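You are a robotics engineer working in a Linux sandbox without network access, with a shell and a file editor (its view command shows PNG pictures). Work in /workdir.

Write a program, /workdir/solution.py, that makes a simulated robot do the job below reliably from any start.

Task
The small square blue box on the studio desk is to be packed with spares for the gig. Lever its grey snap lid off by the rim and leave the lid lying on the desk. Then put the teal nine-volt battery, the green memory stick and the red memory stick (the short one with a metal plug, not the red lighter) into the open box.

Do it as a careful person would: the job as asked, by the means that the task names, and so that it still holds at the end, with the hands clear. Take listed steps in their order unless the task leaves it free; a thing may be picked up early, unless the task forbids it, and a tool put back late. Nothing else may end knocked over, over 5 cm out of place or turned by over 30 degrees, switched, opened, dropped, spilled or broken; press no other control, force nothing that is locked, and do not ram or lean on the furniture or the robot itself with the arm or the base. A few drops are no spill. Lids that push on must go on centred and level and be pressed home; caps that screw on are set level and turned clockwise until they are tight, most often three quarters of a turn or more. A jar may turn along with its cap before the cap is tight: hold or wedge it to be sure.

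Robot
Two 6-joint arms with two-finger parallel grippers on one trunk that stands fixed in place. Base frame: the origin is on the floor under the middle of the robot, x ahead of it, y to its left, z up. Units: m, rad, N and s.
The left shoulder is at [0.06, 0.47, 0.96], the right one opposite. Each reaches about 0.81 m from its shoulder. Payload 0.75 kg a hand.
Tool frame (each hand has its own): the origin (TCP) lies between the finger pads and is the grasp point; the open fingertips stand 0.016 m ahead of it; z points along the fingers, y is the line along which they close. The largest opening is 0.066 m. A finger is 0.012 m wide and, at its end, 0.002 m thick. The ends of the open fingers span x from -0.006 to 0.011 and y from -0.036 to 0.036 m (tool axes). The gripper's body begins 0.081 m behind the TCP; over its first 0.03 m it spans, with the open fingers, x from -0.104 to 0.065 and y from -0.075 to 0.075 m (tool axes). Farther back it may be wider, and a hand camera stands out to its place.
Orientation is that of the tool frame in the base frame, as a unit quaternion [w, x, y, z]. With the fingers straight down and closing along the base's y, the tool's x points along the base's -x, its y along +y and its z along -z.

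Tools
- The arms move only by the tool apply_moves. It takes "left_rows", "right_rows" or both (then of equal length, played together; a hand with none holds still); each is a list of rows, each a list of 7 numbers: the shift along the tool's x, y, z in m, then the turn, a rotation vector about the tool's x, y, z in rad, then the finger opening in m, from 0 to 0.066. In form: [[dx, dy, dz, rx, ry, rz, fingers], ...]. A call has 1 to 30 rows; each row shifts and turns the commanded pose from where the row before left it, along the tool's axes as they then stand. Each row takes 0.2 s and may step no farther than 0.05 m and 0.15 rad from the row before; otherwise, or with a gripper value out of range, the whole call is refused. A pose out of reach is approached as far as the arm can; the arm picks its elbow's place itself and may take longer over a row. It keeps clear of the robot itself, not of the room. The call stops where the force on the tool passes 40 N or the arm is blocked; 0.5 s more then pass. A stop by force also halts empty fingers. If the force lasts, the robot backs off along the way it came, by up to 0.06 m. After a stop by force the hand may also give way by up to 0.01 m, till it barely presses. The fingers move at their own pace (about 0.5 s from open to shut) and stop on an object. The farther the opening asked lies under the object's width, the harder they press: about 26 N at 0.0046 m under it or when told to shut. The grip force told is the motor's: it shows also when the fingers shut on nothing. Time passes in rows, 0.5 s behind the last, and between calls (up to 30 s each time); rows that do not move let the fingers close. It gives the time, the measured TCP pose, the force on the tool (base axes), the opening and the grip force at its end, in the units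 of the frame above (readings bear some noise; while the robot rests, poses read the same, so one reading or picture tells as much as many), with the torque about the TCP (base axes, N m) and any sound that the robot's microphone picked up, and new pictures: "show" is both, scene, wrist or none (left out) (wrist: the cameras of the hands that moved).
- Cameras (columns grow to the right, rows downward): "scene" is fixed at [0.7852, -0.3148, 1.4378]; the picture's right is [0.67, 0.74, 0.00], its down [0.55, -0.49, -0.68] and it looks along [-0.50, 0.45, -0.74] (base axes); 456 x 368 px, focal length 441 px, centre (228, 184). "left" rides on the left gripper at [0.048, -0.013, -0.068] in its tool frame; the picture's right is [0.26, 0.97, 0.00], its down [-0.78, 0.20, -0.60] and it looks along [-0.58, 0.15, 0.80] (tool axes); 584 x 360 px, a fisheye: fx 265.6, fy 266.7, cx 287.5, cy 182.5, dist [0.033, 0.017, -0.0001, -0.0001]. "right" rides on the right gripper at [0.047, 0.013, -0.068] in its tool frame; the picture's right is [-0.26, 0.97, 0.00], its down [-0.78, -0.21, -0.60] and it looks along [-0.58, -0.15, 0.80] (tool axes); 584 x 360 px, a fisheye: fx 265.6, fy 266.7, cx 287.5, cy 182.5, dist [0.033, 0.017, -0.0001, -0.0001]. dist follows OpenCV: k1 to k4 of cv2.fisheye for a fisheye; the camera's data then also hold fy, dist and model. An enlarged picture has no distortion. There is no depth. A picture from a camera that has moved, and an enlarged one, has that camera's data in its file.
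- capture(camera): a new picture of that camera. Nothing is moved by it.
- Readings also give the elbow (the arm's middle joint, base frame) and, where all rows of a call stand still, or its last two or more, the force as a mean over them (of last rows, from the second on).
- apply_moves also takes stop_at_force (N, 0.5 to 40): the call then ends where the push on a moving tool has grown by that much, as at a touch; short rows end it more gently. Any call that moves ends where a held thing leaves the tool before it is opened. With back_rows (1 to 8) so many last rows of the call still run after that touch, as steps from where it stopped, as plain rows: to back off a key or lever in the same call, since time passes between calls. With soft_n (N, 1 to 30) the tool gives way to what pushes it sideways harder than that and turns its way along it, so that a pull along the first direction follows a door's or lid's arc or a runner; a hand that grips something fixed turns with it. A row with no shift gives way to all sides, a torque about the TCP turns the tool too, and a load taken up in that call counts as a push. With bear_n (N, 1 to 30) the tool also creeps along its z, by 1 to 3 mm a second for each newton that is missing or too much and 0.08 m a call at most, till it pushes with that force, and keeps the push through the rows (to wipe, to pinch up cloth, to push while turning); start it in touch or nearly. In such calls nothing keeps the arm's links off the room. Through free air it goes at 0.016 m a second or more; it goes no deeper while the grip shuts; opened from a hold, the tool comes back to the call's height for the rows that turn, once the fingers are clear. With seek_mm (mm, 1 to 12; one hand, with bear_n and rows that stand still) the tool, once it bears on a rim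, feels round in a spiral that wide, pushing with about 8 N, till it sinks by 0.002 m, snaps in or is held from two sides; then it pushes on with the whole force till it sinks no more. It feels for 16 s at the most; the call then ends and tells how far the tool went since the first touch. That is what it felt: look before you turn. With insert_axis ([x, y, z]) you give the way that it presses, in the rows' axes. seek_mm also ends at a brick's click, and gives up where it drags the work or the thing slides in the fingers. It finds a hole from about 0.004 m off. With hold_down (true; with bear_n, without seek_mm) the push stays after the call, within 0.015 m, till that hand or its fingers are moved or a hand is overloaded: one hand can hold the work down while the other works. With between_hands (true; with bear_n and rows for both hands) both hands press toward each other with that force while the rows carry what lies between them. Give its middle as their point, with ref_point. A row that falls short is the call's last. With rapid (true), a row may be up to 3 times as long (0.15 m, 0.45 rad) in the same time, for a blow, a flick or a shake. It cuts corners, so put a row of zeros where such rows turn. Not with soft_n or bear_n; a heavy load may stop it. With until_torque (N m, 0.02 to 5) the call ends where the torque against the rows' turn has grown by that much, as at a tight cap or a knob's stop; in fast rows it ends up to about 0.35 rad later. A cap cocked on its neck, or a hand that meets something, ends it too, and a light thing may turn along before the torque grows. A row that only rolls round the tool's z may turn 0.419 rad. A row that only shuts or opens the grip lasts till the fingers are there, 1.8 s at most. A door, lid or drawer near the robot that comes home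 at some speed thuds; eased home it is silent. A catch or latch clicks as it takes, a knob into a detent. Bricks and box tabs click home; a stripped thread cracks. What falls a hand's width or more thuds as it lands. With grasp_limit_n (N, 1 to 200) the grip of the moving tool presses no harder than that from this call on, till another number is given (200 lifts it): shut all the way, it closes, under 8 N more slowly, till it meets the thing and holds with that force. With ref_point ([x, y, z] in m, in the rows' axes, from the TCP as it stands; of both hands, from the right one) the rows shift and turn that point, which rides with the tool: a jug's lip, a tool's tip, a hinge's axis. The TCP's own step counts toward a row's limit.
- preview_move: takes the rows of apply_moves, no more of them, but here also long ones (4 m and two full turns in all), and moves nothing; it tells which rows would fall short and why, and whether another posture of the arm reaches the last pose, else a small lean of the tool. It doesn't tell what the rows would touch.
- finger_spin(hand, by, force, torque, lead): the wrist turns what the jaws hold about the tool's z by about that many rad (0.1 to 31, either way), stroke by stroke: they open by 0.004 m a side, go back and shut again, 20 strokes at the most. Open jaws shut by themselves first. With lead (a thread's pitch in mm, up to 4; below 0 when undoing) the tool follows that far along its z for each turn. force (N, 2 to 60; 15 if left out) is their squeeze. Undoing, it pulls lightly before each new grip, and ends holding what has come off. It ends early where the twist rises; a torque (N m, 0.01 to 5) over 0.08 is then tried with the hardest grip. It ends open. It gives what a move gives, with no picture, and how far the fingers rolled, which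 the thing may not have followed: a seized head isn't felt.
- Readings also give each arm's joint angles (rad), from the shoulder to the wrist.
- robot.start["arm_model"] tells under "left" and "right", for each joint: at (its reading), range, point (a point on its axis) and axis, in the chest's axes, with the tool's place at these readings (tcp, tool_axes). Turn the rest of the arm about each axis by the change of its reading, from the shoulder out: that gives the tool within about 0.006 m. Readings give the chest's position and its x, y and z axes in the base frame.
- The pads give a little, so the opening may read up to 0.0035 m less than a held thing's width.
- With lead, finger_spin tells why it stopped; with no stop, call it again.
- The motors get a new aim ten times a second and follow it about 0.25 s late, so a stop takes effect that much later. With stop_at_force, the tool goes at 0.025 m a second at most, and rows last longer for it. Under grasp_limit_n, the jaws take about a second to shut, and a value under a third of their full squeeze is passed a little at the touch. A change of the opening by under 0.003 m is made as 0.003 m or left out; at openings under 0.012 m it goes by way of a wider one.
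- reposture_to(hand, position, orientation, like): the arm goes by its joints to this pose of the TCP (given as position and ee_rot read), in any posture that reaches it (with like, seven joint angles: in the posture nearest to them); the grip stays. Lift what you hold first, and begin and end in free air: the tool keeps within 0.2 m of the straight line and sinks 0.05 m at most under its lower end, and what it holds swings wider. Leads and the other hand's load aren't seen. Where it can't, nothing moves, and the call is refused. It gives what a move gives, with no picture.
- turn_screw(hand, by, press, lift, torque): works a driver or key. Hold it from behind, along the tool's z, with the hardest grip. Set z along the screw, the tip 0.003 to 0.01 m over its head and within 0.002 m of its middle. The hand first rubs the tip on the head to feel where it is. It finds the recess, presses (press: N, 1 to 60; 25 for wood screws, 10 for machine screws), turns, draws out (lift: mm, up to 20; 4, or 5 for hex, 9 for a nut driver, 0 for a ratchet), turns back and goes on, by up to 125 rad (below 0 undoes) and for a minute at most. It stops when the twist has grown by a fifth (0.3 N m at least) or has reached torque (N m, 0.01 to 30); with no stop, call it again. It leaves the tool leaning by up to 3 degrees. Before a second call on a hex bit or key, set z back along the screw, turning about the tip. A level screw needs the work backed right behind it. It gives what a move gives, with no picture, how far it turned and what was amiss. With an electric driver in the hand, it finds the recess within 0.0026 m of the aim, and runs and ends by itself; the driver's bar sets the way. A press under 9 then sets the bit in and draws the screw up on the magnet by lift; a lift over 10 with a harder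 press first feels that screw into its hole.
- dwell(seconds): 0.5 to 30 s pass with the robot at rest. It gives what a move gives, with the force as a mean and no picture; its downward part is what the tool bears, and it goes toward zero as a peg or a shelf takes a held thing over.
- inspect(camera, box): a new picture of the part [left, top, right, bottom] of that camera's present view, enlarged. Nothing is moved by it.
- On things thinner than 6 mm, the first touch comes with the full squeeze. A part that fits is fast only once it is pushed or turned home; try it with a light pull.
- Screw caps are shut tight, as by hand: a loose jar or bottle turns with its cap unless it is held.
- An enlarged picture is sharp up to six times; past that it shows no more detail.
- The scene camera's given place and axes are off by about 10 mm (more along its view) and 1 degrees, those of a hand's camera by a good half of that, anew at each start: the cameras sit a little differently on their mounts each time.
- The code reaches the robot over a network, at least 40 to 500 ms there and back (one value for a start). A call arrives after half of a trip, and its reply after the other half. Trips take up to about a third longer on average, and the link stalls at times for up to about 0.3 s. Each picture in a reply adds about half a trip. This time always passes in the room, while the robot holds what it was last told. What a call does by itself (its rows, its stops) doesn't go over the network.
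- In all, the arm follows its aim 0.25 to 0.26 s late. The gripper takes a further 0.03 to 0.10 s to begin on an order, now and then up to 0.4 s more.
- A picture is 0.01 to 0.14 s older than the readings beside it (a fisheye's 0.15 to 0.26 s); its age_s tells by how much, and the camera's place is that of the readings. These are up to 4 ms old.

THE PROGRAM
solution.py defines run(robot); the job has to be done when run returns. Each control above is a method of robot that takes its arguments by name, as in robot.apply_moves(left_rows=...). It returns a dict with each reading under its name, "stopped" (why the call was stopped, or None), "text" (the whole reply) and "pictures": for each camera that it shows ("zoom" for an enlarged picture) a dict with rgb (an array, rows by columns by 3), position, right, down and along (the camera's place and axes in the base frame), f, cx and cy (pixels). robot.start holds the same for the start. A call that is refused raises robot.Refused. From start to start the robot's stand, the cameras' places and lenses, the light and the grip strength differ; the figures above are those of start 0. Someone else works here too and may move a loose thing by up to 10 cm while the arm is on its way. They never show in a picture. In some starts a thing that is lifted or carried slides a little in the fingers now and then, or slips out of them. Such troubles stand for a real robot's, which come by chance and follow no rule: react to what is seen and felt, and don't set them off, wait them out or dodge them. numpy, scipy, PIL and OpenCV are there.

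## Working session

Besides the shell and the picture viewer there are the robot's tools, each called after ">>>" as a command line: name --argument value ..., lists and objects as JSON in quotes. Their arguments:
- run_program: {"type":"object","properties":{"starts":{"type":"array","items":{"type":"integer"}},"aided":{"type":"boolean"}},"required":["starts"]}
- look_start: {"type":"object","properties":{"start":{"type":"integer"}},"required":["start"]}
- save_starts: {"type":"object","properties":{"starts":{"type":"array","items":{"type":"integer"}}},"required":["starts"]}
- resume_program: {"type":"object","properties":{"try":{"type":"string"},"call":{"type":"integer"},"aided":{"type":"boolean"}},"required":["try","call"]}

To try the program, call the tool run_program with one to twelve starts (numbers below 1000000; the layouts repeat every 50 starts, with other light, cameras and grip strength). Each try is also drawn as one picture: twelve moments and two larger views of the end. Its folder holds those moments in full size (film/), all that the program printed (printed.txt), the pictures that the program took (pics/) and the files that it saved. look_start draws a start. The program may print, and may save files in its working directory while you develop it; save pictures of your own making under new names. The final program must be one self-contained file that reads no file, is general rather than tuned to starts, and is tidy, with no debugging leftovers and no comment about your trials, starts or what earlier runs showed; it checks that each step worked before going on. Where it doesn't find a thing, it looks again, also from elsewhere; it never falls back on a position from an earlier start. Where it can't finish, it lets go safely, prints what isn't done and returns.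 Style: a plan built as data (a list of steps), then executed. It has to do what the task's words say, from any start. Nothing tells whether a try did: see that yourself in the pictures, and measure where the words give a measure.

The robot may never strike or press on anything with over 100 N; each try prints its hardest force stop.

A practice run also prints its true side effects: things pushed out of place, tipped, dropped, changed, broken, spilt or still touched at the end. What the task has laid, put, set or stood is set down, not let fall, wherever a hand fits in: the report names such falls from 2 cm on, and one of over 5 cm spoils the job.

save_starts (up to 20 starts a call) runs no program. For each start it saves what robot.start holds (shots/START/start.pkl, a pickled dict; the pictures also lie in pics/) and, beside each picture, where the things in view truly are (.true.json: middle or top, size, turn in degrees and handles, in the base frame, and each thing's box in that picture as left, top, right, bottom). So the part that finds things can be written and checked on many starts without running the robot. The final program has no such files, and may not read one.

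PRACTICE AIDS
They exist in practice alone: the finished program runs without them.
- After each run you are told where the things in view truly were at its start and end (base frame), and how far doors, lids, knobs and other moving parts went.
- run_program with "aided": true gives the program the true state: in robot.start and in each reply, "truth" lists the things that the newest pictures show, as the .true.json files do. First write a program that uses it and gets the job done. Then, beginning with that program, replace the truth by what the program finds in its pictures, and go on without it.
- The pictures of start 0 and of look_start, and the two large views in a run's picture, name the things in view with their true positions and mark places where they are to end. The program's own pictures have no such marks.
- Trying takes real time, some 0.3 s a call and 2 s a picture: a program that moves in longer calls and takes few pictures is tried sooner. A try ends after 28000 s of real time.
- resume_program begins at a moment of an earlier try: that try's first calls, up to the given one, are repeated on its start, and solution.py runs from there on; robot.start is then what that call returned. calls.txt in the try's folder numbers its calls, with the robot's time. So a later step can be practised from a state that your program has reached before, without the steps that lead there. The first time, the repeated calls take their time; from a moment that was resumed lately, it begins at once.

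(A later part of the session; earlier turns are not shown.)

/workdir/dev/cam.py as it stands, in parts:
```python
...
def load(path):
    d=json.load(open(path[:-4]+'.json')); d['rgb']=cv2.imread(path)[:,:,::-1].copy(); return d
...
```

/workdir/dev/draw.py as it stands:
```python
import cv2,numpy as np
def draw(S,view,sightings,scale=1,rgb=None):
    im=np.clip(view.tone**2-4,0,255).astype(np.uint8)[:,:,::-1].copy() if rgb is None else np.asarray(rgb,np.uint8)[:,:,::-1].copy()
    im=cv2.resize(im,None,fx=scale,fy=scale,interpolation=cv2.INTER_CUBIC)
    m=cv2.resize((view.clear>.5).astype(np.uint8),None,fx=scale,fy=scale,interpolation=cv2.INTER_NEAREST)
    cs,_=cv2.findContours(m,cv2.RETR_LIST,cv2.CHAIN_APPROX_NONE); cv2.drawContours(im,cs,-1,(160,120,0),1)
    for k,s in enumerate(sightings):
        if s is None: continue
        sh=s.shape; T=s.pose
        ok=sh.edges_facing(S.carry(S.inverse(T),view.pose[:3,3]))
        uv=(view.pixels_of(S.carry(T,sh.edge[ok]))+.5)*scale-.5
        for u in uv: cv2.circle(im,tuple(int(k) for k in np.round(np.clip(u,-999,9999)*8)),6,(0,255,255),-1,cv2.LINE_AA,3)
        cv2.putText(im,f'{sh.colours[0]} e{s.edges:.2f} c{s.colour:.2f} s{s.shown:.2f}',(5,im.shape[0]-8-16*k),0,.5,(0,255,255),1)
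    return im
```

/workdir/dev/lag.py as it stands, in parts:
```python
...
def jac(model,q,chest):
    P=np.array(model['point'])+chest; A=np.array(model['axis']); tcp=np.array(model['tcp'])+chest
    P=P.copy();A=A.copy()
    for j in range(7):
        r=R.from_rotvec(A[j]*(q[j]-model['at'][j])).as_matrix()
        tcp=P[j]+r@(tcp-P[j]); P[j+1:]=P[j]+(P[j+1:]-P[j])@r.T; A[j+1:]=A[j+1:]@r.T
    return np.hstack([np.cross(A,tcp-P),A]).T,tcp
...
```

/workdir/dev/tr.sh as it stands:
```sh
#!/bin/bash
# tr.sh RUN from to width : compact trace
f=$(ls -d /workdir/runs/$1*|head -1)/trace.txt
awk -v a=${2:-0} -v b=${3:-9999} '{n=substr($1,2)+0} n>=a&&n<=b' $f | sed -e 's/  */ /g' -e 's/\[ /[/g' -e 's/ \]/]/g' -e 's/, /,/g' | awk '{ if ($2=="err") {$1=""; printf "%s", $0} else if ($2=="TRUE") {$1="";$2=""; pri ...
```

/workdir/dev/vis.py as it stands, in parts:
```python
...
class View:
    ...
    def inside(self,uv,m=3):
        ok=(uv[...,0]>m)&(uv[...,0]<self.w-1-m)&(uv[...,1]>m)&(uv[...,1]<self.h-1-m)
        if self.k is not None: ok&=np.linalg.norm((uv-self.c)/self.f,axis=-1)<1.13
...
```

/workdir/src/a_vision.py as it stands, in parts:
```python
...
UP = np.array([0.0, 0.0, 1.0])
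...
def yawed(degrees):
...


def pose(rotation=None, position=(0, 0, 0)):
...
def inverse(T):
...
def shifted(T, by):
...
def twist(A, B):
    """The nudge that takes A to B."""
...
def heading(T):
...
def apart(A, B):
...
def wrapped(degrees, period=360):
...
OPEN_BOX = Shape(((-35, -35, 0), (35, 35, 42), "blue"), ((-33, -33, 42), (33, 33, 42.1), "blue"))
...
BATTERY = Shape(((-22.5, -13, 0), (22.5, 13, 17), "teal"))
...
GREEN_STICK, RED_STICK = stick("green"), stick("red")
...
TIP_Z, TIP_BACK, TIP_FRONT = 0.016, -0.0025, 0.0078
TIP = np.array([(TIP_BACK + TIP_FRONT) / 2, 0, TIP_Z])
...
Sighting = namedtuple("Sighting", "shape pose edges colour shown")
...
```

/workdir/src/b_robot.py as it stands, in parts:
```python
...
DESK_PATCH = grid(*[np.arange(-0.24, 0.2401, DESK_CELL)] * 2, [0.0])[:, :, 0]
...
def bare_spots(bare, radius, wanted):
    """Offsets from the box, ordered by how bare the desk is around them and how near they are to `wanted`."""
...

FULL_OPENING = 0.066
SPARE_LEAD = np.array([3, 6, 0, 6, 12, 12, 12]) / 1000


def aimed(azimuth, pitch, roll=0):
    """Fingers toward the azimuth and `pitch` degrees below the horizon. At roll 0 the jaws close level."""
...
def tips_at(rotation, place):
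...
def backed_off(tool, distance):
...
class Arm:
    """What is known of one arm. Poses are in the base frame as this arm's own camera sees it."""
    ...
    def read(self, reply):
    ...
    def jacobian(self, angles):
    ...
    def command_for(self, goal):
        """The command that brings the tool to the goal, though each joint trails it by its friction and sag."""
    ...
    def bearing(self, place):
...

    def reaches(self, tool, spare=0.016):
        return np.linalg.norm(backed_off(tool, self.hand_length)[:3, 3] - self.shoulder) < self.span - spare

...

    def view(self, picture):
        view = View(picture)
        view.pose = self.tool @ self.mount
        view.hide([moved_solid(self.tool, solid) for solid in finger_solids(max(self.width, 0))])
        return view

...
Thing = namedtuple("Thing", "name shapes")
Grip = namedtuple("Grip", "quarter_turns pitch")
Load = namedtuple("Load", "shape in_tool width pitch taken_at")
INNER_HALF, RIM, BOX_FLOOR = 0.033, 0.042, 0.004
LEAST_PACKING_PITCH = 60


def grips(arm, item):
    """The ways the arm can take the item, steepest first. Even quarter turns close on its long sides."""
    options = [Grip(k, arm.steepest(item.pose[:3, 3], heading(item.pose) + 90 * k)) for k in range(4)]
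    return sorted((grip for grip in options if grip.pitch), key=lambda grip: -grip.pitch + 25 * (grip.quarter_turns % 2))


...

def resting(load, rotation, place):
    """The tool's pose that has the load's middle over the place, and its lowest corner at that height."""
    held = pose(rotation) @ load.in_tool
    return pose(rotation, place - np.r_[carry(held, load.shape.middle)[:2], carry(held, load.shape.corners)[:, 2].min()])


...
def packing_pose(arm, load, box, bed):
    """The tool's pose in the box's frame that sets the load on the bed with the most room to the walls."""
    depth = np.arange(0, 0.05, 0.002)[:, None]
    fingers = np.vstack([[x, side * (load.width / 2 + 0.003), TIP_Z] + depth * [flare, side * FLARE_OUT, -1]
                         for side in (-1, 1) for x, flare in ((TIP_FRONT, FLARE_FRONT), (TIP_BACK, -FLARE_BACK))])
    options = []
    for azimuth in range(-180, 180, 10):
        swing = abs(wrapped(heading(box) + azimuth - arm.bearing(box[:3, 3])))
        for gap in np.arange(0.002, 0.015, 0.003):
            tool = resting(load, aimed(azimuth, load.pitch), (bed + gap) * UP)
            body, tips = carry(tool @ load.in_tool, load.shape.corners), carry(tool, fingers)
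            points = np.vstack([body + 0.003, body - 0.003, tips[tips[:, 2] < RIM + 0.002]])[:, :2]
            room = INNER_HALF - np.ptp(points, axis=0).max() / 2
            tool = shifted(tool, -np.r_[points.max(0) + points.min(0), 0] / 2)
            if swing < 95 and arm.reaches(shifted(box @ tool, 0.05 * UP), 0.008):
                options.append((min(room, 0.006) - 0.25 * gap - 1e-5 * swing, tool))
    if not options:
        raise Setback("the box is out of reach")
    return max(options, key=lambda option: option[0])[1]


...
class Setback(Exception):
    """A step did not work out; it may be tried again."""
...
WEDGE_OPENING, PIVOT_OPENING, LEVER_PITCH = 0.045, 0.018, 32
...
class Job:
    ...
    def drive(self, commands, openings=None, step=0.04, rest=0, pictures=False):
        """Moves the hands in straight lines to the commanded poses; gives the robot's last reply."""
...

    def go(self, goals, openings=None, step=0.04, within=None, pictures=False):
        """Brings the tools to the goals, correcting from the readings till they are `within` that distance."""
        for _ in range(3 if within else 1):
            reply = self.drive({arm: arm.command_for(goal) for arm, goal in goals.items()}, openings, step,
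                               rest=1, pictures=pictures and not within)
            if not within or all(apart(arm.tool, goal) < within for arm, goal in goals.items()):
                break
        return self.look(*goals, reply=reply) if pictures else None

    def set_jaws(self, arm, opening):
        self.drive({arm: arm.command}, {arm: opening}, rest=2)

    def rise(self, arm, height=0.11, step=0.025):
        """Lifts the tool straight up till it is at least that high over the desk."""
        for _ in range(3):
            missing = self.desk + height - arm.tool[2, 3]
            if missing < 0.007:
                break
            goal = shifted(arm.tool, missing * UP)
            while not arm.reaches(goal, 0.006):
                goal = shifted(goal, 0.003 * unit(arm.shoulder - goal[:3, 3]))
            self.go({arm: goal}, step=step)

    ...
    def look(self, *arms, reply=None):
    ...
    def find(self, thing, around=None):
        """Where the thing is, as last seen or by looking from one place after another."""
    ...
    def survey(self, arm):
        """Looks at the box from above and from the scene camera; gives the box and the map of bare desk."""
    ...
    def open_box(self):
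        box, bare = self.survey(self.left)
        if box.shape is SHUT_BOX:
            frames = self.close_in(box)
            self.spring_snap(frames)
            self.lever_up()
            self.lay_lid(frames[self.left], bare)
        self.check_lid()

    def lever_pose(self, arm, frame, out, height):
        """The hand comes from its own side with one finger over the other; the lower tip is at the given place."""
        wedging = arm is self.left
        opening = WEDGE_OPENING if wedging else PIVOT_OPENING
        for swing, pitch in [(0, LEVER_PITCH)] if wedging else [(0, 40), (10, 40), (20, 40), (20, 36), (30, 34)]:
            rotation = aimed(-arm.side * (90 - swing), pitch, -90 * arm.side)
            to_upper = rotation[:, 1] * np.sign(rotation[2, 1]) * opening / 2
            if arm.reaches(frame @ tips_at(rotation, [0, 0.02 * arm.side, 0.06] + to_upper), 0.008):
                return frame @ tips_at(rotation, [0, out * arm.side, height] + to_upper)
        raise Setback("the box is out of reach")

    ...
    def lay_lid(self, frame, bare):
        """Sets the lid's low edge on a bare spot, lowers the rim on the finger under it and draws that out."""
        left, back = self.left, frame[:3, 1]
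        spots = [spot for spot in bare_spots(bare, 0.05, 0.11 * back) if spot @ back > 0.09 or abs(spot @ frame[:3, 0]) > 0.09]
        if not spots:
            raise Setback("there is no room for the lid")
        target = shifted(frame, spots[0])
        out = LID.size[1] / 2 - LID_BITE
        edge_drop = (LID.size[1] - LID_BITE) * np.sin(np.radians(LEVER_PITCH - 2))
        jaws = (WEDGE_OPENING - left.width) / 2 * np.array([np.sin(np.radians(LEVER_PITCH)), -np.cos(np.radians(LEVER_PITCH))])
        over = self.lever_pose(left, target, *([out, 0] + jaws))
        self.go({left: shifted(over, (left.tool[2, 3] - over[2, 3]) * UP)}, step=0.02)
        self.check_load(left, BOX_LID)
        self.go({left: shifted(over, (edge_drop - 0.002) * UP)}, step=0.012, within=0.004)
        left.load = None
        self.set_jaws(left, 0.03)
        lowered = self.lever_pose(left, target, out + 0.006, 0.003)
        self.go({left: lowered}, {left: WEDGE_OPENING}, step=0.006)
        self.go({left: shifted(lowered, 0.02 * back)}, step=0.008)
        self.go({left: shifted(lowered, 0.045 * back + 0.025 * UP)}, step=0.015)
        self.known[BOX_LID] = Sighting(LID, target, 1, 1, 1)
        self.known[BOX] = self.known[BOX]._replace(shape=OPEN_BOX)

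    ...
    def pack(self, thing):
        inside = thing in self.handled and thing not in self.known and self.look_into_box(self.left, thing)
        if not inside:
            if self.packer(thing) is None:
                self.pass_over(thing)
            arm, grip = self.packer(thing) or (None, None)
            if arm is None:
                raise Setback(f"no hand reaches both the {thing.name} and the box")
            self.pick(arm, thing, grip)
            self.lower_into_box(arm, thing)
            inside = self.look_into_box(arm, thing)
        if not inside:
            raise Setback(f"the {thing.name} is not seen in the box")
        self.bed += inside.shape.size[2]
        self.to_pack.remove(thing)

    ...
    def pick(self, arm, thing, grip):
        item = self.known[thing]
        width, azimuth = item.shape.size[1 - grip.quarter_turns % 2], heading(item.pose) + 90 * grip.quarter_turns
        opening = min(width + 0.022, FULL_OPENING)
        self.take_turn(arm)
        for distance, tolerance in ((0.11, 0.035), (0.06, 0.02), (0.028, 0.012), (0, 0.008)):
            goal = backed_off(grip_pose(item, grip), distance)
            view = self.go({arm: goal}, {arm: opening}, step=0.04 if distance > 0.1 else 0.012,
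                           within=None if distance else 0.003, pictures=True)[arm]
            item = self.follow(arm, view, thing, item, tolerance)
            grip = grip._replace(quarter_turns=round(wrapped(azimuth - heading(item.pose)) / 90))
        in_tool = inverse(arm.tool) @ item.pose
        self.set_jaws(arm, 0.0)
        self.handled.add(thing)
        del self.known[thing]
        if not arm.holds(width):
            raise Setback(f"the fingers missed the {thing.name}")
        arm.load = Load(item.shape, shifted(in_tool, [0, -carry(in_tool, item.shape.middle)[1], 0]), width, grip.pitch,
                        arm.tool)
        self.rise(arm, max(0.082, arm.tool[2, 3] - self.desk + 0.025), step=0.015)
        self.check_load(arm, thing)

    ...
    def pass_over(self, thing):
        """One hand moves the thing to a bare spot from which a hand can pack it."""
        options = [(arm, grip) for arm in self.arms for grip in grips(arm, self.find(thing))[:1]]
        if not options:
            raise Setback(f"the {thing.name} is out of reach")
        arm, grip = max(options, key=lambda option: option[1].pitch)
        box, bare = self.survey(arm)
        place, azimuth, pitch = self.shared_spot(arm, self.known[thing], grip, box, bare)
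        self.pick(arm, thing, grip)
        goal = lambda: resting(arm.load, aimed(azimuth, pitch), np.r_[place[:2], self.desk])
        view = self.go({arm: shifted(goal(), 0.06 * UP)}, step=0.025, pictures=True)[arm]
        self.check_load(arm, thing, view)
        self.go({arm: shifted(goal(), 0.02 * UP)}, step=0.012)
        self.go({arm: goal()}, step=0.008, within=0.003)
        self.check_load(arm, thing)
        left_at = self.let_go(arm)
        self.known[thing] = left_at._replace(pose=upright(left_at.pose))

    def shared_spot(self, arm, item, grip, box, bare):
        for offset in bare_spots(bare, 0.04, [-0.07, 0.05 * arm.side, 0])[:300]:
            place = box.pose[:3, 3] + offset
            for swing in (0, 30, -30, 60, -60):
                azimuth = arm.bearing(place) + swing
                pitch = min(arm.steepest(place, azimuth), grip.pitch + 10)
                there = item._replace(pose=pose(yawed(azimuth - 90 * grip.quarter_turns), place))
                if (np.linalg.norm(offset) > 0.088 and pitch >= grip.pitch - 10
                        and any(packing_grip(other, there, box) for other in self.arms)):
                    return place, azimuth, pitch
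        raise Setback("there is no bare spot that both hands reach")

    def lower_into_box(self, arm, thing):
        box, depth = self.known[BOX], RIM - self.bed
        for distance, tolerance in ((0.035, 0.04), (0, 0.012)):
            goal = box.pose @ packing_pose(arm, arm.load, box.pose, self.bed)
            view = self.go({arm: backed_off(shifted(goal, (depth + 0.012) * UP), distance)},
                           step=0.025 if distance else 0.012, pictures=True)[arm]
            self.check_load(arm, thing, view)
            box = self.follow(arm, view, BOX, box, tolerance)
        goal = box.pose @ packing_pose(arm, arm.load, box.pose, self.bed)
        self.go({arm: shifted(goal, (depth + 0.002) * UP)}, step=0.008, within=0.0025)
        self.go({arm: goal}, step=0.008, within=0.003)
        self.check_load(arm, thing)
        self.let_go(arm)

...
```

```bash
cd /workdir; dev/tr.sh 039 4 100 150 | grep -v -e wide -e "BOX near" | awk '!/^  T/ || ++n%3==0'
```

```text
[5] r 300,-300,991 lag 0,2,-2 w25.1 f0 err -0,-0,1
[6] l 372,69,956 lag -1,3,2 w49.9 f0 err -2,0,0
[7] l 361,106,956 lag -2,-2,-11 w60.1 f0 err -0,-2,-1
[8] == close_in 
[9] l 442,169,883 lag -0,-1,5 w45.0 f0 r 445,-2,887 lag -1,-2,4 w18.0 f0 err -1,2,-4 0,-0,1
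[10] l 435,142,839 lag -2,1,3 w45.0 f0 r 452,13,853 lag 0,-2,4 w18.0 f0 err -2,-1,0 1,0,1
[11] l 437,124,816 lag -2,0,3 w45.0 f0 r 451,26,831 lag -0,-1,4 w18.0 f0 err -1,-1,-0 -0,1,1
[12] l 436,115,810 lag -1,1,3 w45.0 f0 r 454,33,822 lag 3,0,9 w18.3 f1 err -1,-1,-0 2,2,4
[12] == spring_snap 
[13] l 436,114,810 lag -1,0,3 w45.0 f0 r 454,34,822 lag 4,-1,4 w18.6 f2
[14] l 437,114,810 lag -0,1,2 w45.0 f0 r 454,34,821 lag 5,-2,-1 w18.9 f2
[15] l 437,113,809 lag 0,2,2 w45.3 f1 r 453,33,822 lag 6,-4,-5 w18.6 f2
  T  box [439,80,771] y-90 t0 | lid [439,80,803] y-90 t0
[16] l 438,113,809 lag 1,3,2 w45.3 f1 r 452,33,822 lag 6,-5,-9 w18.3 f1
[17] l 438,112,809 lag 2,4,2 w45.3 f1 r 450,34,822 lag 5,-6,-14 w18.6 f1
[18] l 438,112,809 lag 3,5,2 w45.3 f1 r 450,33,822 lag 5,-8,-18 w18.3 f2
  T  box [437,78,771] y-91 t0 | lid [437,78,803] y-91 t0
[19] l 438,111,809 lag 3,5,2 w45.3 f1 r 449,33,822 lag 4,-10,-22 w18.6 f1
[20] l 437,110,808 lag 4,6,1 w45.6 f1 r 448,33,824 lag 3,-11,-25 w18.6 f2
[21] l 438,110,808 lag 5,7,1 w45.6 f1 r 448,34,826 lag 3,-11,-24 w18.6 f2
[22] HEARD pop None
  T  box [436,69,771] y-90 t0 | lid [436,87,805] y-90 t1
[22] l 432,102,809 lag -0,1,2 w45.0 f0 r 444,41,830 lag -2,-5,-19 w18.0 f0
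[22] == lever_up
[23] r 443,43,850 lag -3,-4,-25 w18.0 f0 err -0,2,-1
[24] r 444,7,926 lag -0,1,-17 w18.0 f0 err 2,1,4
[25] l 432,102,809 lag 0,-0,2 w34.1 f0
  T  box [436,64,772] y-90 t3 | lid [437,79,808] y-90 t8
[26] l 432,100,811 lag 0,-2,4 w29.8 f30
[27] l 433,100,856 lag -4,1,-17 w16.7 f29 err 1,-0,-5
[27] == lay_lid 
[28] l 444,214,856 lag -1,-3,-10 w16.7 f29 err 1,-2,0
  T  lid [444,200,781] y-91 t39
[29] l 441,215,795 lag -3,-3,9 w16.7 f29
[30] l 443,214,794 lag -4,-5,12 w16.7 f29
[31] l 444,214,794 lag 4,-7,16 w16.7 f29 err 1,-2,5
  T  lid [447,203,776] y-90 t26
[32] l 443,216,785 lag 3,-5,7 w29.5 f0
[33] l 441,214,776 lag -2,-1,4 w44.6 f0 err -3,-1,-1
[34] l 444,231,776 lag -3,-4,-8 w44.3 f0 err 0,-3,-2
  T  lid [448,207,761] y-91 t0
[35] l 444,258,800 lag -3,-4,-10 w44.6 f0 err -2,-1,-2
[35] == check_lid
[35] == survey left
[36] r 302,-300,994 lag 1,3,-2 w18.0 f0 err 2,-0,1
[37] l 445,260,873 lag -3,-2,-11 w44.6 f0 err 2,1,-1
[38] l 372,108,959 lag -1,1,1 w59.5 f0 err 1,-0,-0
 v040_025 LID near e0.92 c1.00 s0.93 at 447,206,748 yaw-1 lean1 d 7,21,1
[40] == pick right battery Grip(quarter_turns=0,pitch=66)
[41] l 300,300,986 lag 1,-3,-3 w59.5 f0 err -0,0,-2
[42] r 442,-154,897 lag -1,-2,4 w48.0 f0 err -0,-1,2
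 v042_026 BATTERY near e0.96 c0.97 s1.00 at 482,-142,776 yaw-5 lean2 d -9,10,3
[43] r 454,-138,853 lag -1,-3,4 w48.0 f0 err 1,0,0
 v043_027 BATTERY near e0.15 c0.46 s1.00 at 491,-171,782 yaw-15 lean0 d 9,-29,5
[43] == recover
[44] r 455,-137,878 lag -3,-4,-17 w48.0 f0 err 0,1,1
[44] == pick right battery Grip(quarter_turns=0,pitch=66)
[45] r 469,-185,895 lag -1,1,-11 w48.0 f0 err 1,1,2
 v045_030 BATTERY near e0.91 c0.98 s1.00 at 516,-189,775 yaw-9 lean1 d -0,4,4
[46] r 488,-183,854 lag -4,1,4 w48.0 f0 err 0,2,2
 v046_031 BATTERY near e0.94 c0.97 s1.00 at 518,-188,776 yaw-9 lean2 d 2,1,1
[47] r 504,-188,823 lag -3,-0,4 w48.0 f0 err 1,-1,-0
 v047_032 BATTERY near e0.94 c0.95 s1.00 at 519,-188,778 yaw-9 lean3 d 1,0,2
[48] r 515,-187,801 lag -3,1,6 w48.0 f0 err -0,1,2
 v049_033 BATTERY near e0.99 c0.95 s1.00 at 519,-189,779 yaw-9 lean2 d 0,-1,2
[50] r 516,-187,801 lag -2,1,6 w25.1 f29
  T  battery [518,-184,817] y-95 t0
[51] r 517,-188,827 lag -6,-3,-21 w25.1 f29 err 1,-1,-3
[51] == lower_into_box right battery
[52] r 441,59,867 lag 2,-2,2 w25.1 f29 err 3,-1,0
 v052_034 BATTERY hand e0.96 c0.83 s0.89 at 441,62,846 yaw79 lean2 d -0,-2,1
[53] r 439,76,841 lag 1,-3,2 w25.1 f29 err -1,-0,0
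 v053_036 BATTERY hand e0.93 c0.73 s0.88 at 440,79,820 yaw77 lean2 d 0,-0,0
  T  battery [441,81,820] y-10 t3
[54] r 443,79,834 lag -1,0,3 w25.1 f29
[55] r 443,78,832 lag -1,-3,-23 w25.1 f29 err 2,1,0
[56] HEARD None stopped in row 2 (right hand): the force on the tool passed its limit at 40 N (the readings are from after the stop); the commanded po
[56] STOP stopped in row 2 (right hand): the force on the tool passed its limit at 40 N (the readings are from after the stop); the commanded pose is 
[56] r 442,77,827 lag 0,0,0 w25.1 f29
[56] == recover
  T  battery [441,81,830] y-10 t2
[57] r 443,78,844 lag -4,-4,-23 w25.1 f29 err 0,2,7
[58] r 516,-184,845 lag -2,2,-11 w25.1 f29 err 0,3,4
[59] r 514,-186,806 lag 1,3,12 w25.1 f29
  T  battery [516,-182,794] y-95 t4
[60] r 516,-186,804 lag -3,2,8 w25.1 f29 err -1,1,3
[61] r 517,-184,804 lag -1,4,8 w32.9 f0
[62] r 517,-185,885 lag -6,-0,-16 w32.9 f0 err 0,-0,3
[62] == look_into_box left battery
[63] r 299,-302,996 lag -0,2,0 w32.9 f0 err -1,-2,3
[64] l 429,89,852 lag -0,2,1 w62.6 f0 err -0,0,-1
 v064_041 BATTERY inbox e0.56 c0.53 s1.00 at 489,89,731 yaw91 lean5 d 50,12,-22
 v064_042 BATTERY_ON_EDGE inbox e0.49 c0.50 s1.00 at 462,88,769 yaw90 lean3 d 23,11,16
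[66] l 430,87,879 lag -2,3,-20 w62.6 f0 err 1,-2,-0
[67] l 301,297,989 lag 2,-3,-3 w62.6 f0 err 1,-3,-0
[68] r 441,-213,960 lag -3,-3,7 w49.9 f0 err -1,-3,4
[68] == pick right battery Grip(quarter_turns=0,pitch=66)
[69] r 474,-170,898 lag -1,-2,9 w47.1 f0 err 1,1,5
 v069_048 BATTERY near e1.00 c0.97 s1.00 at 518,-185,773 yaw-9 lean2 d -3,-6,2
[70] r 489,-180,852 lag 1,5,12 w47.1 f0 err -0,1,3
 v070_049 BATTERY near e0.93 c0.96 s1.00 at 517,-186,776 yaw-9 lean2 d 0,-1,3
[71] r 501,-184,827 lag -3,2,9 w47.1 f0 err -1,0,3
 v071_050 BATTERY near e0.99 c0.96 s1.00 at 518,-186,778 yaw-9 lean3 d 1,-0,2
[72] r 514,-184,803 lag -3,2,8 w47.1 f0
[73] r 515,-184,803 lag -3,3,8 w47.1 f0
[74] r 516,-185,803 lag -1,3,9 w47.1 f0 err 2,1,4
 v075_051 BATTERY near e0.97 c0.94 s1.00 at 519,-187,779 yaw-9 lean2 d 0,-0,1
[76] r 516,-185,803 lag -1,3,9 w25.1 f29
  T  battery [516,-181,821] y-96 t0
[77] r 516,-185,832 lag -7,-2,-17 w25.1 f29 err 0,-1,2
[77] == lower_into_box right battery
[78] r 442,60,879 lag 2,-2,9 w25.1 f29 err 3,-1,9
 v078_052 BATTERY hand e0.87 c0.82 s0.88 at 442,61,857 yaw80 lean2 d -1,-1,2
[79] r 439,79,846 lag 2,-0,11 w25.1 f29 err 1,2,7
 v079_054 BATTERY hand e0.87 c0.66 s0.92 at 440,81,823 yaw77 lean1 d 1,0,-1
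  T  battery [437,79,815] y-10 t1
[80] r 439,78,830 lag 2,-0,10 w25.1 f29 err -0,0,-1
[81] r 440,79,793 lag 3,2,13 w25.1 f29 err 0,1,2
[81] == let_go right
[82] r 440,79,793 lag 3,2,12 w32.9 f0
  T  battery [435,78,762] y-7 t0
[83] r 440,81,850 lag -3,-4,-22 w32.9 f0 err 1,2,7
[83] == look_into_box right battery
[84] r 442,84,881 lag -2,-3,-21 w32.9 f0 err 2,3,9
[85] r 427,65,859 lag 0,-2,-16 w62.0 f0 err 1,2,6
 v085_057 BATTERY inbox e0.88 c0.89 s0.91 at 444,74,747 yaw80 lean14 d 6,-4,-6
 v085_058 BATTERY_ON_EDGE inbox e0.89 c0.86 s0.79 at 435,67,760 yaw-98 lean8 d -3,-10,6
[85] == pick right green memory stick Grip(quarter_turns=0,pitch=66)
[86] r 427,66,875 lag -1,-4,-21 w62.0 f0 err 1,1,6
[87] r 478,-58,883 lag -4,-1,-10 w40.0 f0 err -2,-0,-11
 v087_059 GREEN_STICK near e0.89 c0.84 s1.00 at 520,-77,778 yaw-4 lean2 d -8,-15,4
[88] r 490,-76,850 lag -1,3,5 w40.0 f0 err -1,-1,-1
 v088_060 GREEN_STICK near e0.91 c0.93 s1.00 at 520,-76,779 yaw-4 lean1 d 0,1,1
[89] r 506,-74,831 lag -2,1,9 w40.0 f0 err 2,1,8
 v089_061 GREEN_STICK near e0.91 c0.95 s1.00 at 520,-74,779 yaw-4 lean2 d 0,2,1
[90] r 517,-72,802 lag -2,2,9 w40.0 f0
[91] r 517,-72,800 lag 1,4,12 w40.0 f0 err 1,1,2
 v092_062 GREEN_STICK near e0.86 c0.92 s1.00 at 519,-74,780 yaw-4 lean1 d -1,-0,1
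[93] r 517,-72,800 lag 1,4,12 w17.0 f29
[94] r 519,-71,838 lag -5,-2,-18 w17.0 f29 err 2,1,6
[94] == lower_into_box right green memory stick
  T  stick [429,70,852] y-41 t1 | lid [448,207,761] y-91 t0
[95] r 431,68,866 lag 2,-0,10 w17.0 f29 err 3,1,9
 v095_063 GREEN_STICK hand e0.82 c0.94 s1.00 at 433,69,847 yaw45 lean1 d -0,-0,1
[96] r 436,86,825 lag 1,-2,9 w17.0 f29 err 1,1,5
 v096_067 GREEN_STICK hand e0.80 c0.94 s1.00 at 437,86,806 yaw41 lean0 d -0,-0,0
[97] r 440,82,818 lag -0,2,10 w17.0 f29
  T  stick [436,83,803] y-41 t1
[98] r 438,81,817 lag 1,4,15 w17.0 f29
[99] r 437,79,813 lag 1,4,13 w17.0 f29 err 0,-0,0
[100] r 438,80,794 lag 1,4,15 w17.0 f29
```

```bash
cd /workdir; python3 - <<'EOF'
import pickle,numpy as np
rows=[]
for f in ('runs/038_start5/lag.pkl','runs/038_start2/lag.pkl'):
    log,am,chest=pickle.load(open(f,'rb'))
    for e in log:
        for h,sy in (('left',.47),('right',-.47)):
            c,r,q,F=e[h]; w=r[:3,3]-0.2*r[:3,2]-[.06,sy,.96]
            rows.append((606-np.linalg.norm(w)*1e3,np.linalg.norm(F),q[3]))
a=np.array(rows)
for lo,hi in ((0,15),(15,22),(22,30),(30,40),(40,60),(60,130),(130,200),(200,400)):
    m=(a[:,0]>=lo)&(a[:,0]<hi)
    if m.sum(): print(lo,hi,m.sum(),a[m,1].mean().round(1),a[m,1].max().round(1),a[m,2].mean().round(2))
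EOF
dev/tr.sh 039 100 181 150 | grep -v -e wide -e "BOX near" -e "^  T" -e HEARD | grep -B3 -A1 -e STOP -e inbox | cut -c1-110
```

```text
15 22 8 22.4 34.9 0.66
22 30 10 32.5 38.2 0.78
30 40 18 18.9 34.5 0.88
40 60 10 25.6 33.3 0.94
60 130 32 15.2 22.2 1.47
130 200 122 12.2 22.4 1.64
200 400 76 10.4 18.3 2.03
[103] == look_into_box right green memory stick
[104] r 442,85,874 lag -1,-4,-23 w24.8 f0 err 1,3,7
[105] r 427,65,854 lag -3,-1,-17 w62.0 f0 err 1,2,6
 v105_070 GREEN_STICK inbox e0.88 c0.95 s1.00 at 440,80,767 yaw47 lean5 d 3,3,-3
[105] == pick right red memory stick Grip(quarter_turns=0,pitch=66)
--
 v117_077 RED_STICK hand e0.73 c0.88 s1.00 at 438,81,812 yaw45 lean0 d -0,-0,1
[118] r 442,84,823 lag -1,1,9 w17.0 f29
[119] r 441,83,822 lag 2,-0,9 w17.0 f30
[120] STOP stopped in row 5 (right hand): the force on the tool passed its limit at 40 N (the readings are fro
[120] r 441,83,818 lag 0,0,0 w17.0 f29
--
[126] == look_into_box left red memory stick
[127] r 299,-300,993 lag -1,2,-0 w25.1 f0 err -1,-1,3
[128] l 428,89,850 lag 0,3,1 w62.6 f0 err -0,1,-1
 v128_082 RED_STICK inbox e0.86 c0.01 s1.00 at 438,78,769 yaw51 lean1 d 1,2,-9
[130] l 428,88,876 lag -2,4,-23 w62.6 f0 err 0,-2,-3
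--
 v143_091 RED_STICK hand e0.72 c0.89 s1.00 at 439,82,809 yaw44 lean3 d 0,-0,0
[144] r 439,82,817 lag -0,2,9 w17.0 f29
[145] r 440,81,817 lag -0,-5,-21 w17.0 f29
[146] STOP stopped in row 2 (right hand): the force on the tool passed its limit at 40 N (the readings are fro
[146] r 440,82,818 lag 0,0,0 w17.0 f28
--
[152] == look_into_box left red memory stick
[153] r 300,-304,991 lag 1,0,-1 w25.1 f0 err -1,-4,2
[154] l 428,88,848 lag -0,2,-1 w62.6 f0 err -0,0,-3
 v154_096 RED_STICK inbox e0.48 c0.04 s1.00 at 429,86,783 yaw89 lean14 d -7,9,5
[156] l 429,88,876 lag -2,4,-24 w62.6 f0 err 1,-1,-3
--
[177] == look_into_box right red memory stick
[178] r 444,85,878 lag -2,-2,-21 w25.1 f0 err 3,3,9
[179] r 427,65,856 lag -2,-0,-16 w62.0 f0 err 1,2,6
 v179_108 RED_STICK inbox e0.85 c0.78 s1.00 at 437,79,780 yaw43 lean3 d -1,2,1
[180] r 428,67,885 lag -4,-2,-22 w62.0 f0 err 1,2,5
```

```bash
cd /workdir; cat > dev/lag2.py <<'EOF'
import pickle,numpy as np,sys,itertools
sys.argv=sys.argv[:1]; exec(open('dev/lag.py').read())
from scipy.spatial.transform import Rotation as R
for f in ('runs/038_start5/lag.pkl','runs/038_start2/lag.pkl'):
  log,am,chest=pickle.load(open(f,'rb'))
  for h in('left','right'):
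    X=[];Y=[];Js=[]
    for e in log:
        c,r,q,F=e[h]; J,_=jac(am[h],np.array(q),np.array(chest)); Ji=np.linalg.pinv(J)
        lead=Ji@np.r_[c[:3,3]-r[:3,3],R.from_matrix(c[:3,:3]@r[:3,:3].T).as_rotvec()]
        X.append(np.hstack([Ji.T[:3]*lead,Ji.T[:3]])); Y.append(F)
    A=np.vstack(X); b=np.concatenate(Y); k=np.linalg.lstsq(A,b,rcond=1e-6)[0]
    print(f[-15:-8],h,'K',k[:7],'bias',k[7:],'res',(A@k-b).std().round(1))
K=k[:7]
import importlib.util
sp=importlib.util.spec_from_file_location('s','solution.py'); src=open('src/a_vision.py').read()+open('src/b_robot.py').read(); exec(src)
st=pickle.load(open('shots/5/start.pkl','rb')); a=Arm('right',st)
for place in ([.44,.08,.78],[.44,.08,.83],[.44,.03,.78],[.44,.03,.83],[.53,-.09,.79],[.566,-.02,.79],[.44,.055,.76]):
  out=[]
  for pitch in range(50,91,4):
    T=tips_at(aimed(a.bearing(np.array(place)),pitch),np.array(place)); spare=a.span-np.linalg.norm(backed_off(T,a.hand_length)[:3,3]-a.shoulder)
    if spare<0.004 or spare>0.085: continue
    q=a.angles.copy()
    for _ in range(200): q=q+np.linalg.pinv(a.jacobian(q),0.01)@twist(a.reading,T)/200
    Ji=np.linalg.pinv(a.jacobian(q)); reach=np.linalg.norm(backed_off(T,a.hand_length)[:2,3]-a.shoulder[:2])
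    w=max(np.linalg.norm(Ji.T[:3]@(K*np.array([l0,l1,0,l3,0,l5,0])/1000+k[7:])) for l0 in(3,-3) for l1 in(21-25*reach,19-105*reach) for l3 in(9,-8) for l5 in (3,-5))
    out.append(f'{pitch}°/{spare*1e3:.0f}mm:{w:.0f}N')
  print(place,*out)
EOF
python3 dev/lag2.py
```

```text
_start5 left K [ -51.1 -143.1    0.  -226.8 -338.   -12.8  -34.8] bias [-4.   3.9  0.   4.9  0.9  4.   4.1] res 2.4
_start5 right K [-166.5  -95.1    0.  -160.9 -208.7   87.1   35. ] bias [ 6.9  4.6  0.   5.7 -3.9  4.6 -7.3] res 5.8
_start2 left K [ -67.2 -129.8   -0.  -189.9 -535.7   -5.7    7.9] bias [-8.8  2.7 -0.   3.5  6.6  3.1  8.9] res 3.1
_start2 right K [-152.  -121.9    0.  -146.1 -124.9  -79.8   42.6] bias [ 2.6  1.2  0.   1.8 -1.3  1.  -2.4] res 3.9
[0.44, 0.08, 0.78] 50°/74mm:23N 54°/62mm:25N 58°/50mm:28N 62°/36mm:33N 66°/23mm:42N 70°/8mm:69N
[0.44, 0.08, 0.83] 50°/73mm:23N 54°/60mm:25N 58°/47mm:29N 62°/33mm:34N 66°/19mm:46N 70°/4mm:95N
[0.44, 0.03, 0.78] 62°/77mm:22N 66°/63mm:25N 70°/49mm:28N 74°/34mm:34N 78°/19mm:45N 82°/5mm:93N
[0.44, 0.03, 0.83] 62°/73mm:22N 66°/59mm:25N 70°/45mm:29N 74°/30mm:36N 78°/15mm:52N
[0.53, -0.09, 0.79] 70°/72mm:23N 74°/57mm:26N 78°/42mm:30N 82°/27mm:38N 86°/12mm:57N
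[0.566, -0.02, 0.79] 50°/66mm:24N 54°/54mm:27N 58°/41mm:31N 62°/27mm:38N 66°/14mm:54N
[0.44, 0.055, 0.76] 54°/82mm:21N 58°/70mm:23N 62°/57mm:26N 66°/43mm:30N 70°/29mm:37N 74°/15mm:52N
```

```bash
cd /workdir; python3 - <<'EOF'
p='src/b_robot.py'; s=open(p).read()
def rep(a,b):
    global s
    assert s.count(a)==1,(s.count(a),a)
    s=s.replace(a,b)
def between(a,b,new):
    global s
    i=s.index(a); j=s.index(b,i); s=s[:i]+new+s[j:]
rep("FULL_OPENING = 0.066\n","FULL_OPENING = 0.066\nSPARE_REACH = 0.042  # nearer to full stretch, the joints' friction reads as a large force\n")
between('    def reaches(self','    def view(self','''    def reaches(self, tool, spare=SPARE_REACH):
        return np.linalg.norm(backed_off(tool, self.hand_length)[:3, 3] - self.shoulder) < self.span - spare

    def steepest(self, place, azimuth):
        """The steepest pitch at which the fingertips reach the place and a little above it, or 0."""
        if abs(wrapped(azimuth - self.bearing(place))) > 100:
            return 0
        pitches = np.arange(42, 91, 2)
        fingers = np.exp(1j * np.radians(azimuth)) * np.cos(np.radians(pitches))
        fingers = np.c_[fingers.real, fingers.imag, -np.sin(np.radians(pitches))]
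        wrists = place + 0.05 * UP - (self.hand_length + TIP_Z) * fingers
        return int(pitches[np.linalg.norm(wrists - self.shoulder, axis=1) < self.span - SPARE_REACH].max(initial=0))

''')
rep('Grip = namedtuple("Grip", "quarter_turns pitch")','Grip = namedtuple("Grip", "angle pitch")')
rep("LEAST_PACKING_PITCH = 60","LEAST_PACKING_PITCH = 64")
between('def grips(arm','def resting(','''def crosswise(grip):
    """Whether the jaws close on the item's ends rather than on its long sides."""
    return abs(wrapped(grip.angle, 180)) > 45


def best_grip(arm, item):
    """The grip that best combines steep fingers with jaws square to the item's long sides, or None."""
    options = [Grip(side + skew, arm.steepest(item.pose[:3, 3], heading(item.pose) + side + skew))
               for side in (0, 90, 180, 270) for skew in (0, -6, 6, -12, 12)]
    merit = lambda grip: min(grip.pitch, 56) + 0.1 * grip.pitch - 0.6 * abs(wrapped(grip.angle, 90)) - 10 * crosswise(grip)
    return max((grip for grip in options if grip.pitch), key=merit, default=None)


def packing_grip(arm, item, box):
    """A grip with which the arm can both take the item and lower it level into the box, or None."""
    at_box = arm.steepest(box.pose[:3, 3], arm.bearing(box.pose[:3, 3])) - 2
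    options = [Grip(side, min(arm.steepest(item.pose[:3, 3], heading(item.pose) + side), at_box)) for side in (0, 180)]
    return max((grip for grip in options if grip.pitch >= LEAST_PACKING_PITCH), key=lambda grip: grip.pitch, default=None)


def grip_pose(item, grip):
    """The tool's pose for the grip, with the lowest corner of the fingertips just over the item's underside."""
    rotation = aimed(heading(item.pose) + grip.angle, grip.pitch)
    height = max(item.shape.size[2] - 0.012, 0.002) + abs(rotation[2, 0]) * (TIP_FRONT - TIP[0])
    return tips_at(rotation, item.pose[:3, 3] + height * UP)


def relay(arm, other, item, box, bare):
    """How one arm moves the item to a bare spot from which the other can pack it: (merit, grip, place, azimuth, pitch)."""
    grip, options = best_grip(arm, item), []
    offsets = bare_spots(bare, 0.04, [-0.075, 0.05 * arm.side, 0]) if grip else np.zeros((0, 3))
    for rank, offset in enumerate(offsets[abs(offsets @ box.pose[:3, :3]).max(1) > 0.076][:150]):
        place = box.pose[:3, 3] + offset
        for azimuth in range(-150, 151, 10):
            pitch = min(arm.steepest(place, azimuth), grip.pitch + 8)
            there = item._replace(pose=pose(yawed(azimuth - 90 * round(grip.angle / 90)), place))
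            onward = pitch >= 50 and packing_grip(other, there, box)
            if onward:
                merit = min(pitch, 64) + 0.5 * min(onward.pitch, 80) - 0.3 * rank
                options.append((merit, grip._replace(pitch=min(grip.pitch, pitch)), place, azimuth, pitch))
    return max(options, key=lambda option: option[0], default=None)


''')
rep("arm.reaches(shifted(box @ tool, 0.05 * UP), 0.008)","arm.reaches(shifted(box @ tool, 0.05 * UP), SPARE_REACH - 0.004)")
rep("while not arm.reaches(goal, 0.006):","while not arm.reaches(goal, 0.02):")
rep("[0, 0.02 * arm.side, 0.06] + to_upper), 0.008):","[0, 0.03 * arm.side, 0.05] + to_upper)):")
between('    def go(self','    def set_jaws','''    def go(self, goals, openings=None, step=0.04, within=None, pictures=False):
        """Brings the tools to the goals, correcting from the readings till they are `within` that distance."""
        sinking = [arm for arm, goal in goals.items() if (arm.tool - goal)[2, 3] > max(0.02, 0.6 * apart(arm.tool, goal))]
        for _ in range(3 if within else 1):
            reply = self.drive({arm: arm.command_for(goal) for arm, goal in goals.items()}, openings, step,
                               rest=1, pictures=pictures and not within)
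            if not within or all(apart(arm.tool, goal) < within for arm, goal in goals.items()):
                break
        if pictures and not within:
            # A free descent shows how far the command truly is from where it was reckoned to be.
            for arm in sinking:
                arm.command = shifted(arm.command, (arm.tool - goals[arm])[:3, 3])
        return self.look(*goals, reply=reply) if pictures else None

''')
rep("np.sin(np.radians(LEVER_PITCH - 2))","np.sin(np.radians(LEVER_PITCH + 3))")
rep("self.go({left: shifted(over, (edge_drop - 0.002) * UP)}, step=0.012, within=0.004)","self.go({left: shifted(over, edge_drop * UP)}, step=0.012)")
rep("self.bed += inside.shape.size[2]","self.bed += thing.shapes[0].size[2]")
between("        width, azimuth = item.shape.size[1 - grip","        opening = min(width","        width, azimuth = item.shape.size[0 if crosswise(grip) else 1], heading(item.pose) + grip.angle\n")
rep("            grip = grip._replace(quarter_turns=round(wrapped(azimuth - heading(item.pose)) / 90))\n        in_tool = inverse(arm.tool) @ item.pose\n",
"""            grip = grip._replace(angle=grip.angle + 180 * round(wrapped(azimuth - heading(item.pose) - grip.angle) / 180))
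        in_tool = inverse(arm.tool) @ item.pose @ pose(yawed(wrapped(grip.angle, 90)))
""")
between("        options = [(arm, grip) for arm in self.arms for grip in grips(","        self.pick(arm, thing, grip)\n        goal = lambda",'''        box, bare = self.survey(self.left)
        options = [(arm, relay(arm, other, self.find(thing), box, bare)) for arm, other in (self.arms, self.arms[::-1])]
        if not any(plan for _, plan in options):
            raise Setback(f"the {thing.name} cannot be brought within reach")
        arm, (_, grip, place, azimuth, pitch) = max((o for o in options if o[1]), key=lambda option: option[1][0])
''')
between("    def shared_spot(","    def lower_into_box","")
open(p,'w').write(s)
EOF
./build.sh; cat > dev/t_plan.py <<'EOF'
import pickle,time
exec(open('src/a_vision.py').read()+open('src/b_robot.py').read())
np.set_printoptions(precision=3,suppress=True)
st=pickle.load(open('shots/5/start.pkl','rb')); L,R=Arm('left',st),Arm('right',st)
X,Y=DESK_PATCH[...,0],DESK_PATCH[...,1]
bare=((X>-0.13)&(X<0.06)&((Y>-0.115)|(X<-0.07))&(np.hypot(X,Y)>0.05)).astype(float)
for k,c in enumerate([(0.49,0.08),(0.49,0.13),(0.39,0.08),(0.44,0.13),(0.44,0.03),(0.44,0.08)]):
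    box=Sighting(OPEN_BOX,pose(None,[*c,.75]),1,1,1)
    for sh,o in ((BATTERY,(.04,-.22)),(GREEN_STICK,(.076,-.15)),(RED_STICK,(-.014,-.16))):
        it=Sighting(sh,pose(None,[c[0]+o[0],c[1]+o[1],.783]),1,1,1); t=time.time()
        d=[packing_grip(a,it,box) for a in (L,R)]
        if any(d): print(k,'direct',d); continue
        r=relay(R,L,it,box,bare); r2=relay(L,R,it,box,bare)
        there=it._replace(pose=pose(yawed(r[3]),r[2]))
        print(k,r[1],r[2]-box.pose[:3,3],r[3:],packing_grip(L,there,box),r2 and r2[0],round(time.time()-t,1))
EOF
python3 dev/t_plan.py
```

```text
1211 solution.py
0 Grip(angle=0, pitch=68) [-0.078 -0.048  0.   ] (10, 68) Grip(angle=0, pitch=82) None 0.2
0 Grip(angle=0, pitch=58) [-0.078 -0.048  0.   ] (10, 66) Grip(angle=0, pitch=82) None 0.3
0 Grip(angle=0, pitch=68) [-0.078 -0.048  0.   ] (10, 68) Grip(angle=0, pitch=82) None 0.6
1 Grip(angle=0, pitch=64) [-0.078 -0.048  0.   ] (50, 64) Grip(angle=0, pitch=88) None 0.2
1 Grip(angle=12, pitch=50) [-0.078 -0.048  0.   ] (30, 58) Grip(angle=0, pitch=88) None 0.2
1 Grip(angle=0, pitch=64) [-0.078 -0.048  0.   ] (50, 64) Grip(angle=0, pitch=88) None 0.5
2 direct [None, Grip(angle=0, pitch=66)]
2 direct [None, Grip(angle=0, pitch=66)]
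2 direct [None, Grip(angle=0, pitch=66)]
3 Grip(angle=0, pitch=64) [-0.078 -0.048  0.   ] (20, 64) Grip(angle=0, pitch=88) None 0.5
3 Grip(angle=0, pitch=56) [-0.078 -0.048  0.   ] (20, 64) Grip(angle=0, pitch=88) None 0.5
3 Grip(angle=0, pitch=64) [-0.078 -0.048  0.   ] (20, 64) Grip(angle=0, pitch=88) None 0.5
4 direct [None, Grip(angle=0, pitch=70)]
4 direct [None, Grip(angle=0, pitch=70)]
4 direct [None, Grip(angle=0, pitch=70)]
5 Grip(angle=0, pitch=68) [-0.078 -0.048  0.   ] (-10, 68) Grip(angle=0, pitch=88) None 0.3
5 Grip(angle=0, pitch=68) [-0.078 -0.048  0.   ] (-10, 68) Grip(angle=0, pitch=88) None 0.3
5 Grip(angle=0, pitch=68) [-0.078 -0.048  0.   ] (-10, 68) Grip(angle=0, pitch=88) None 0.6
```

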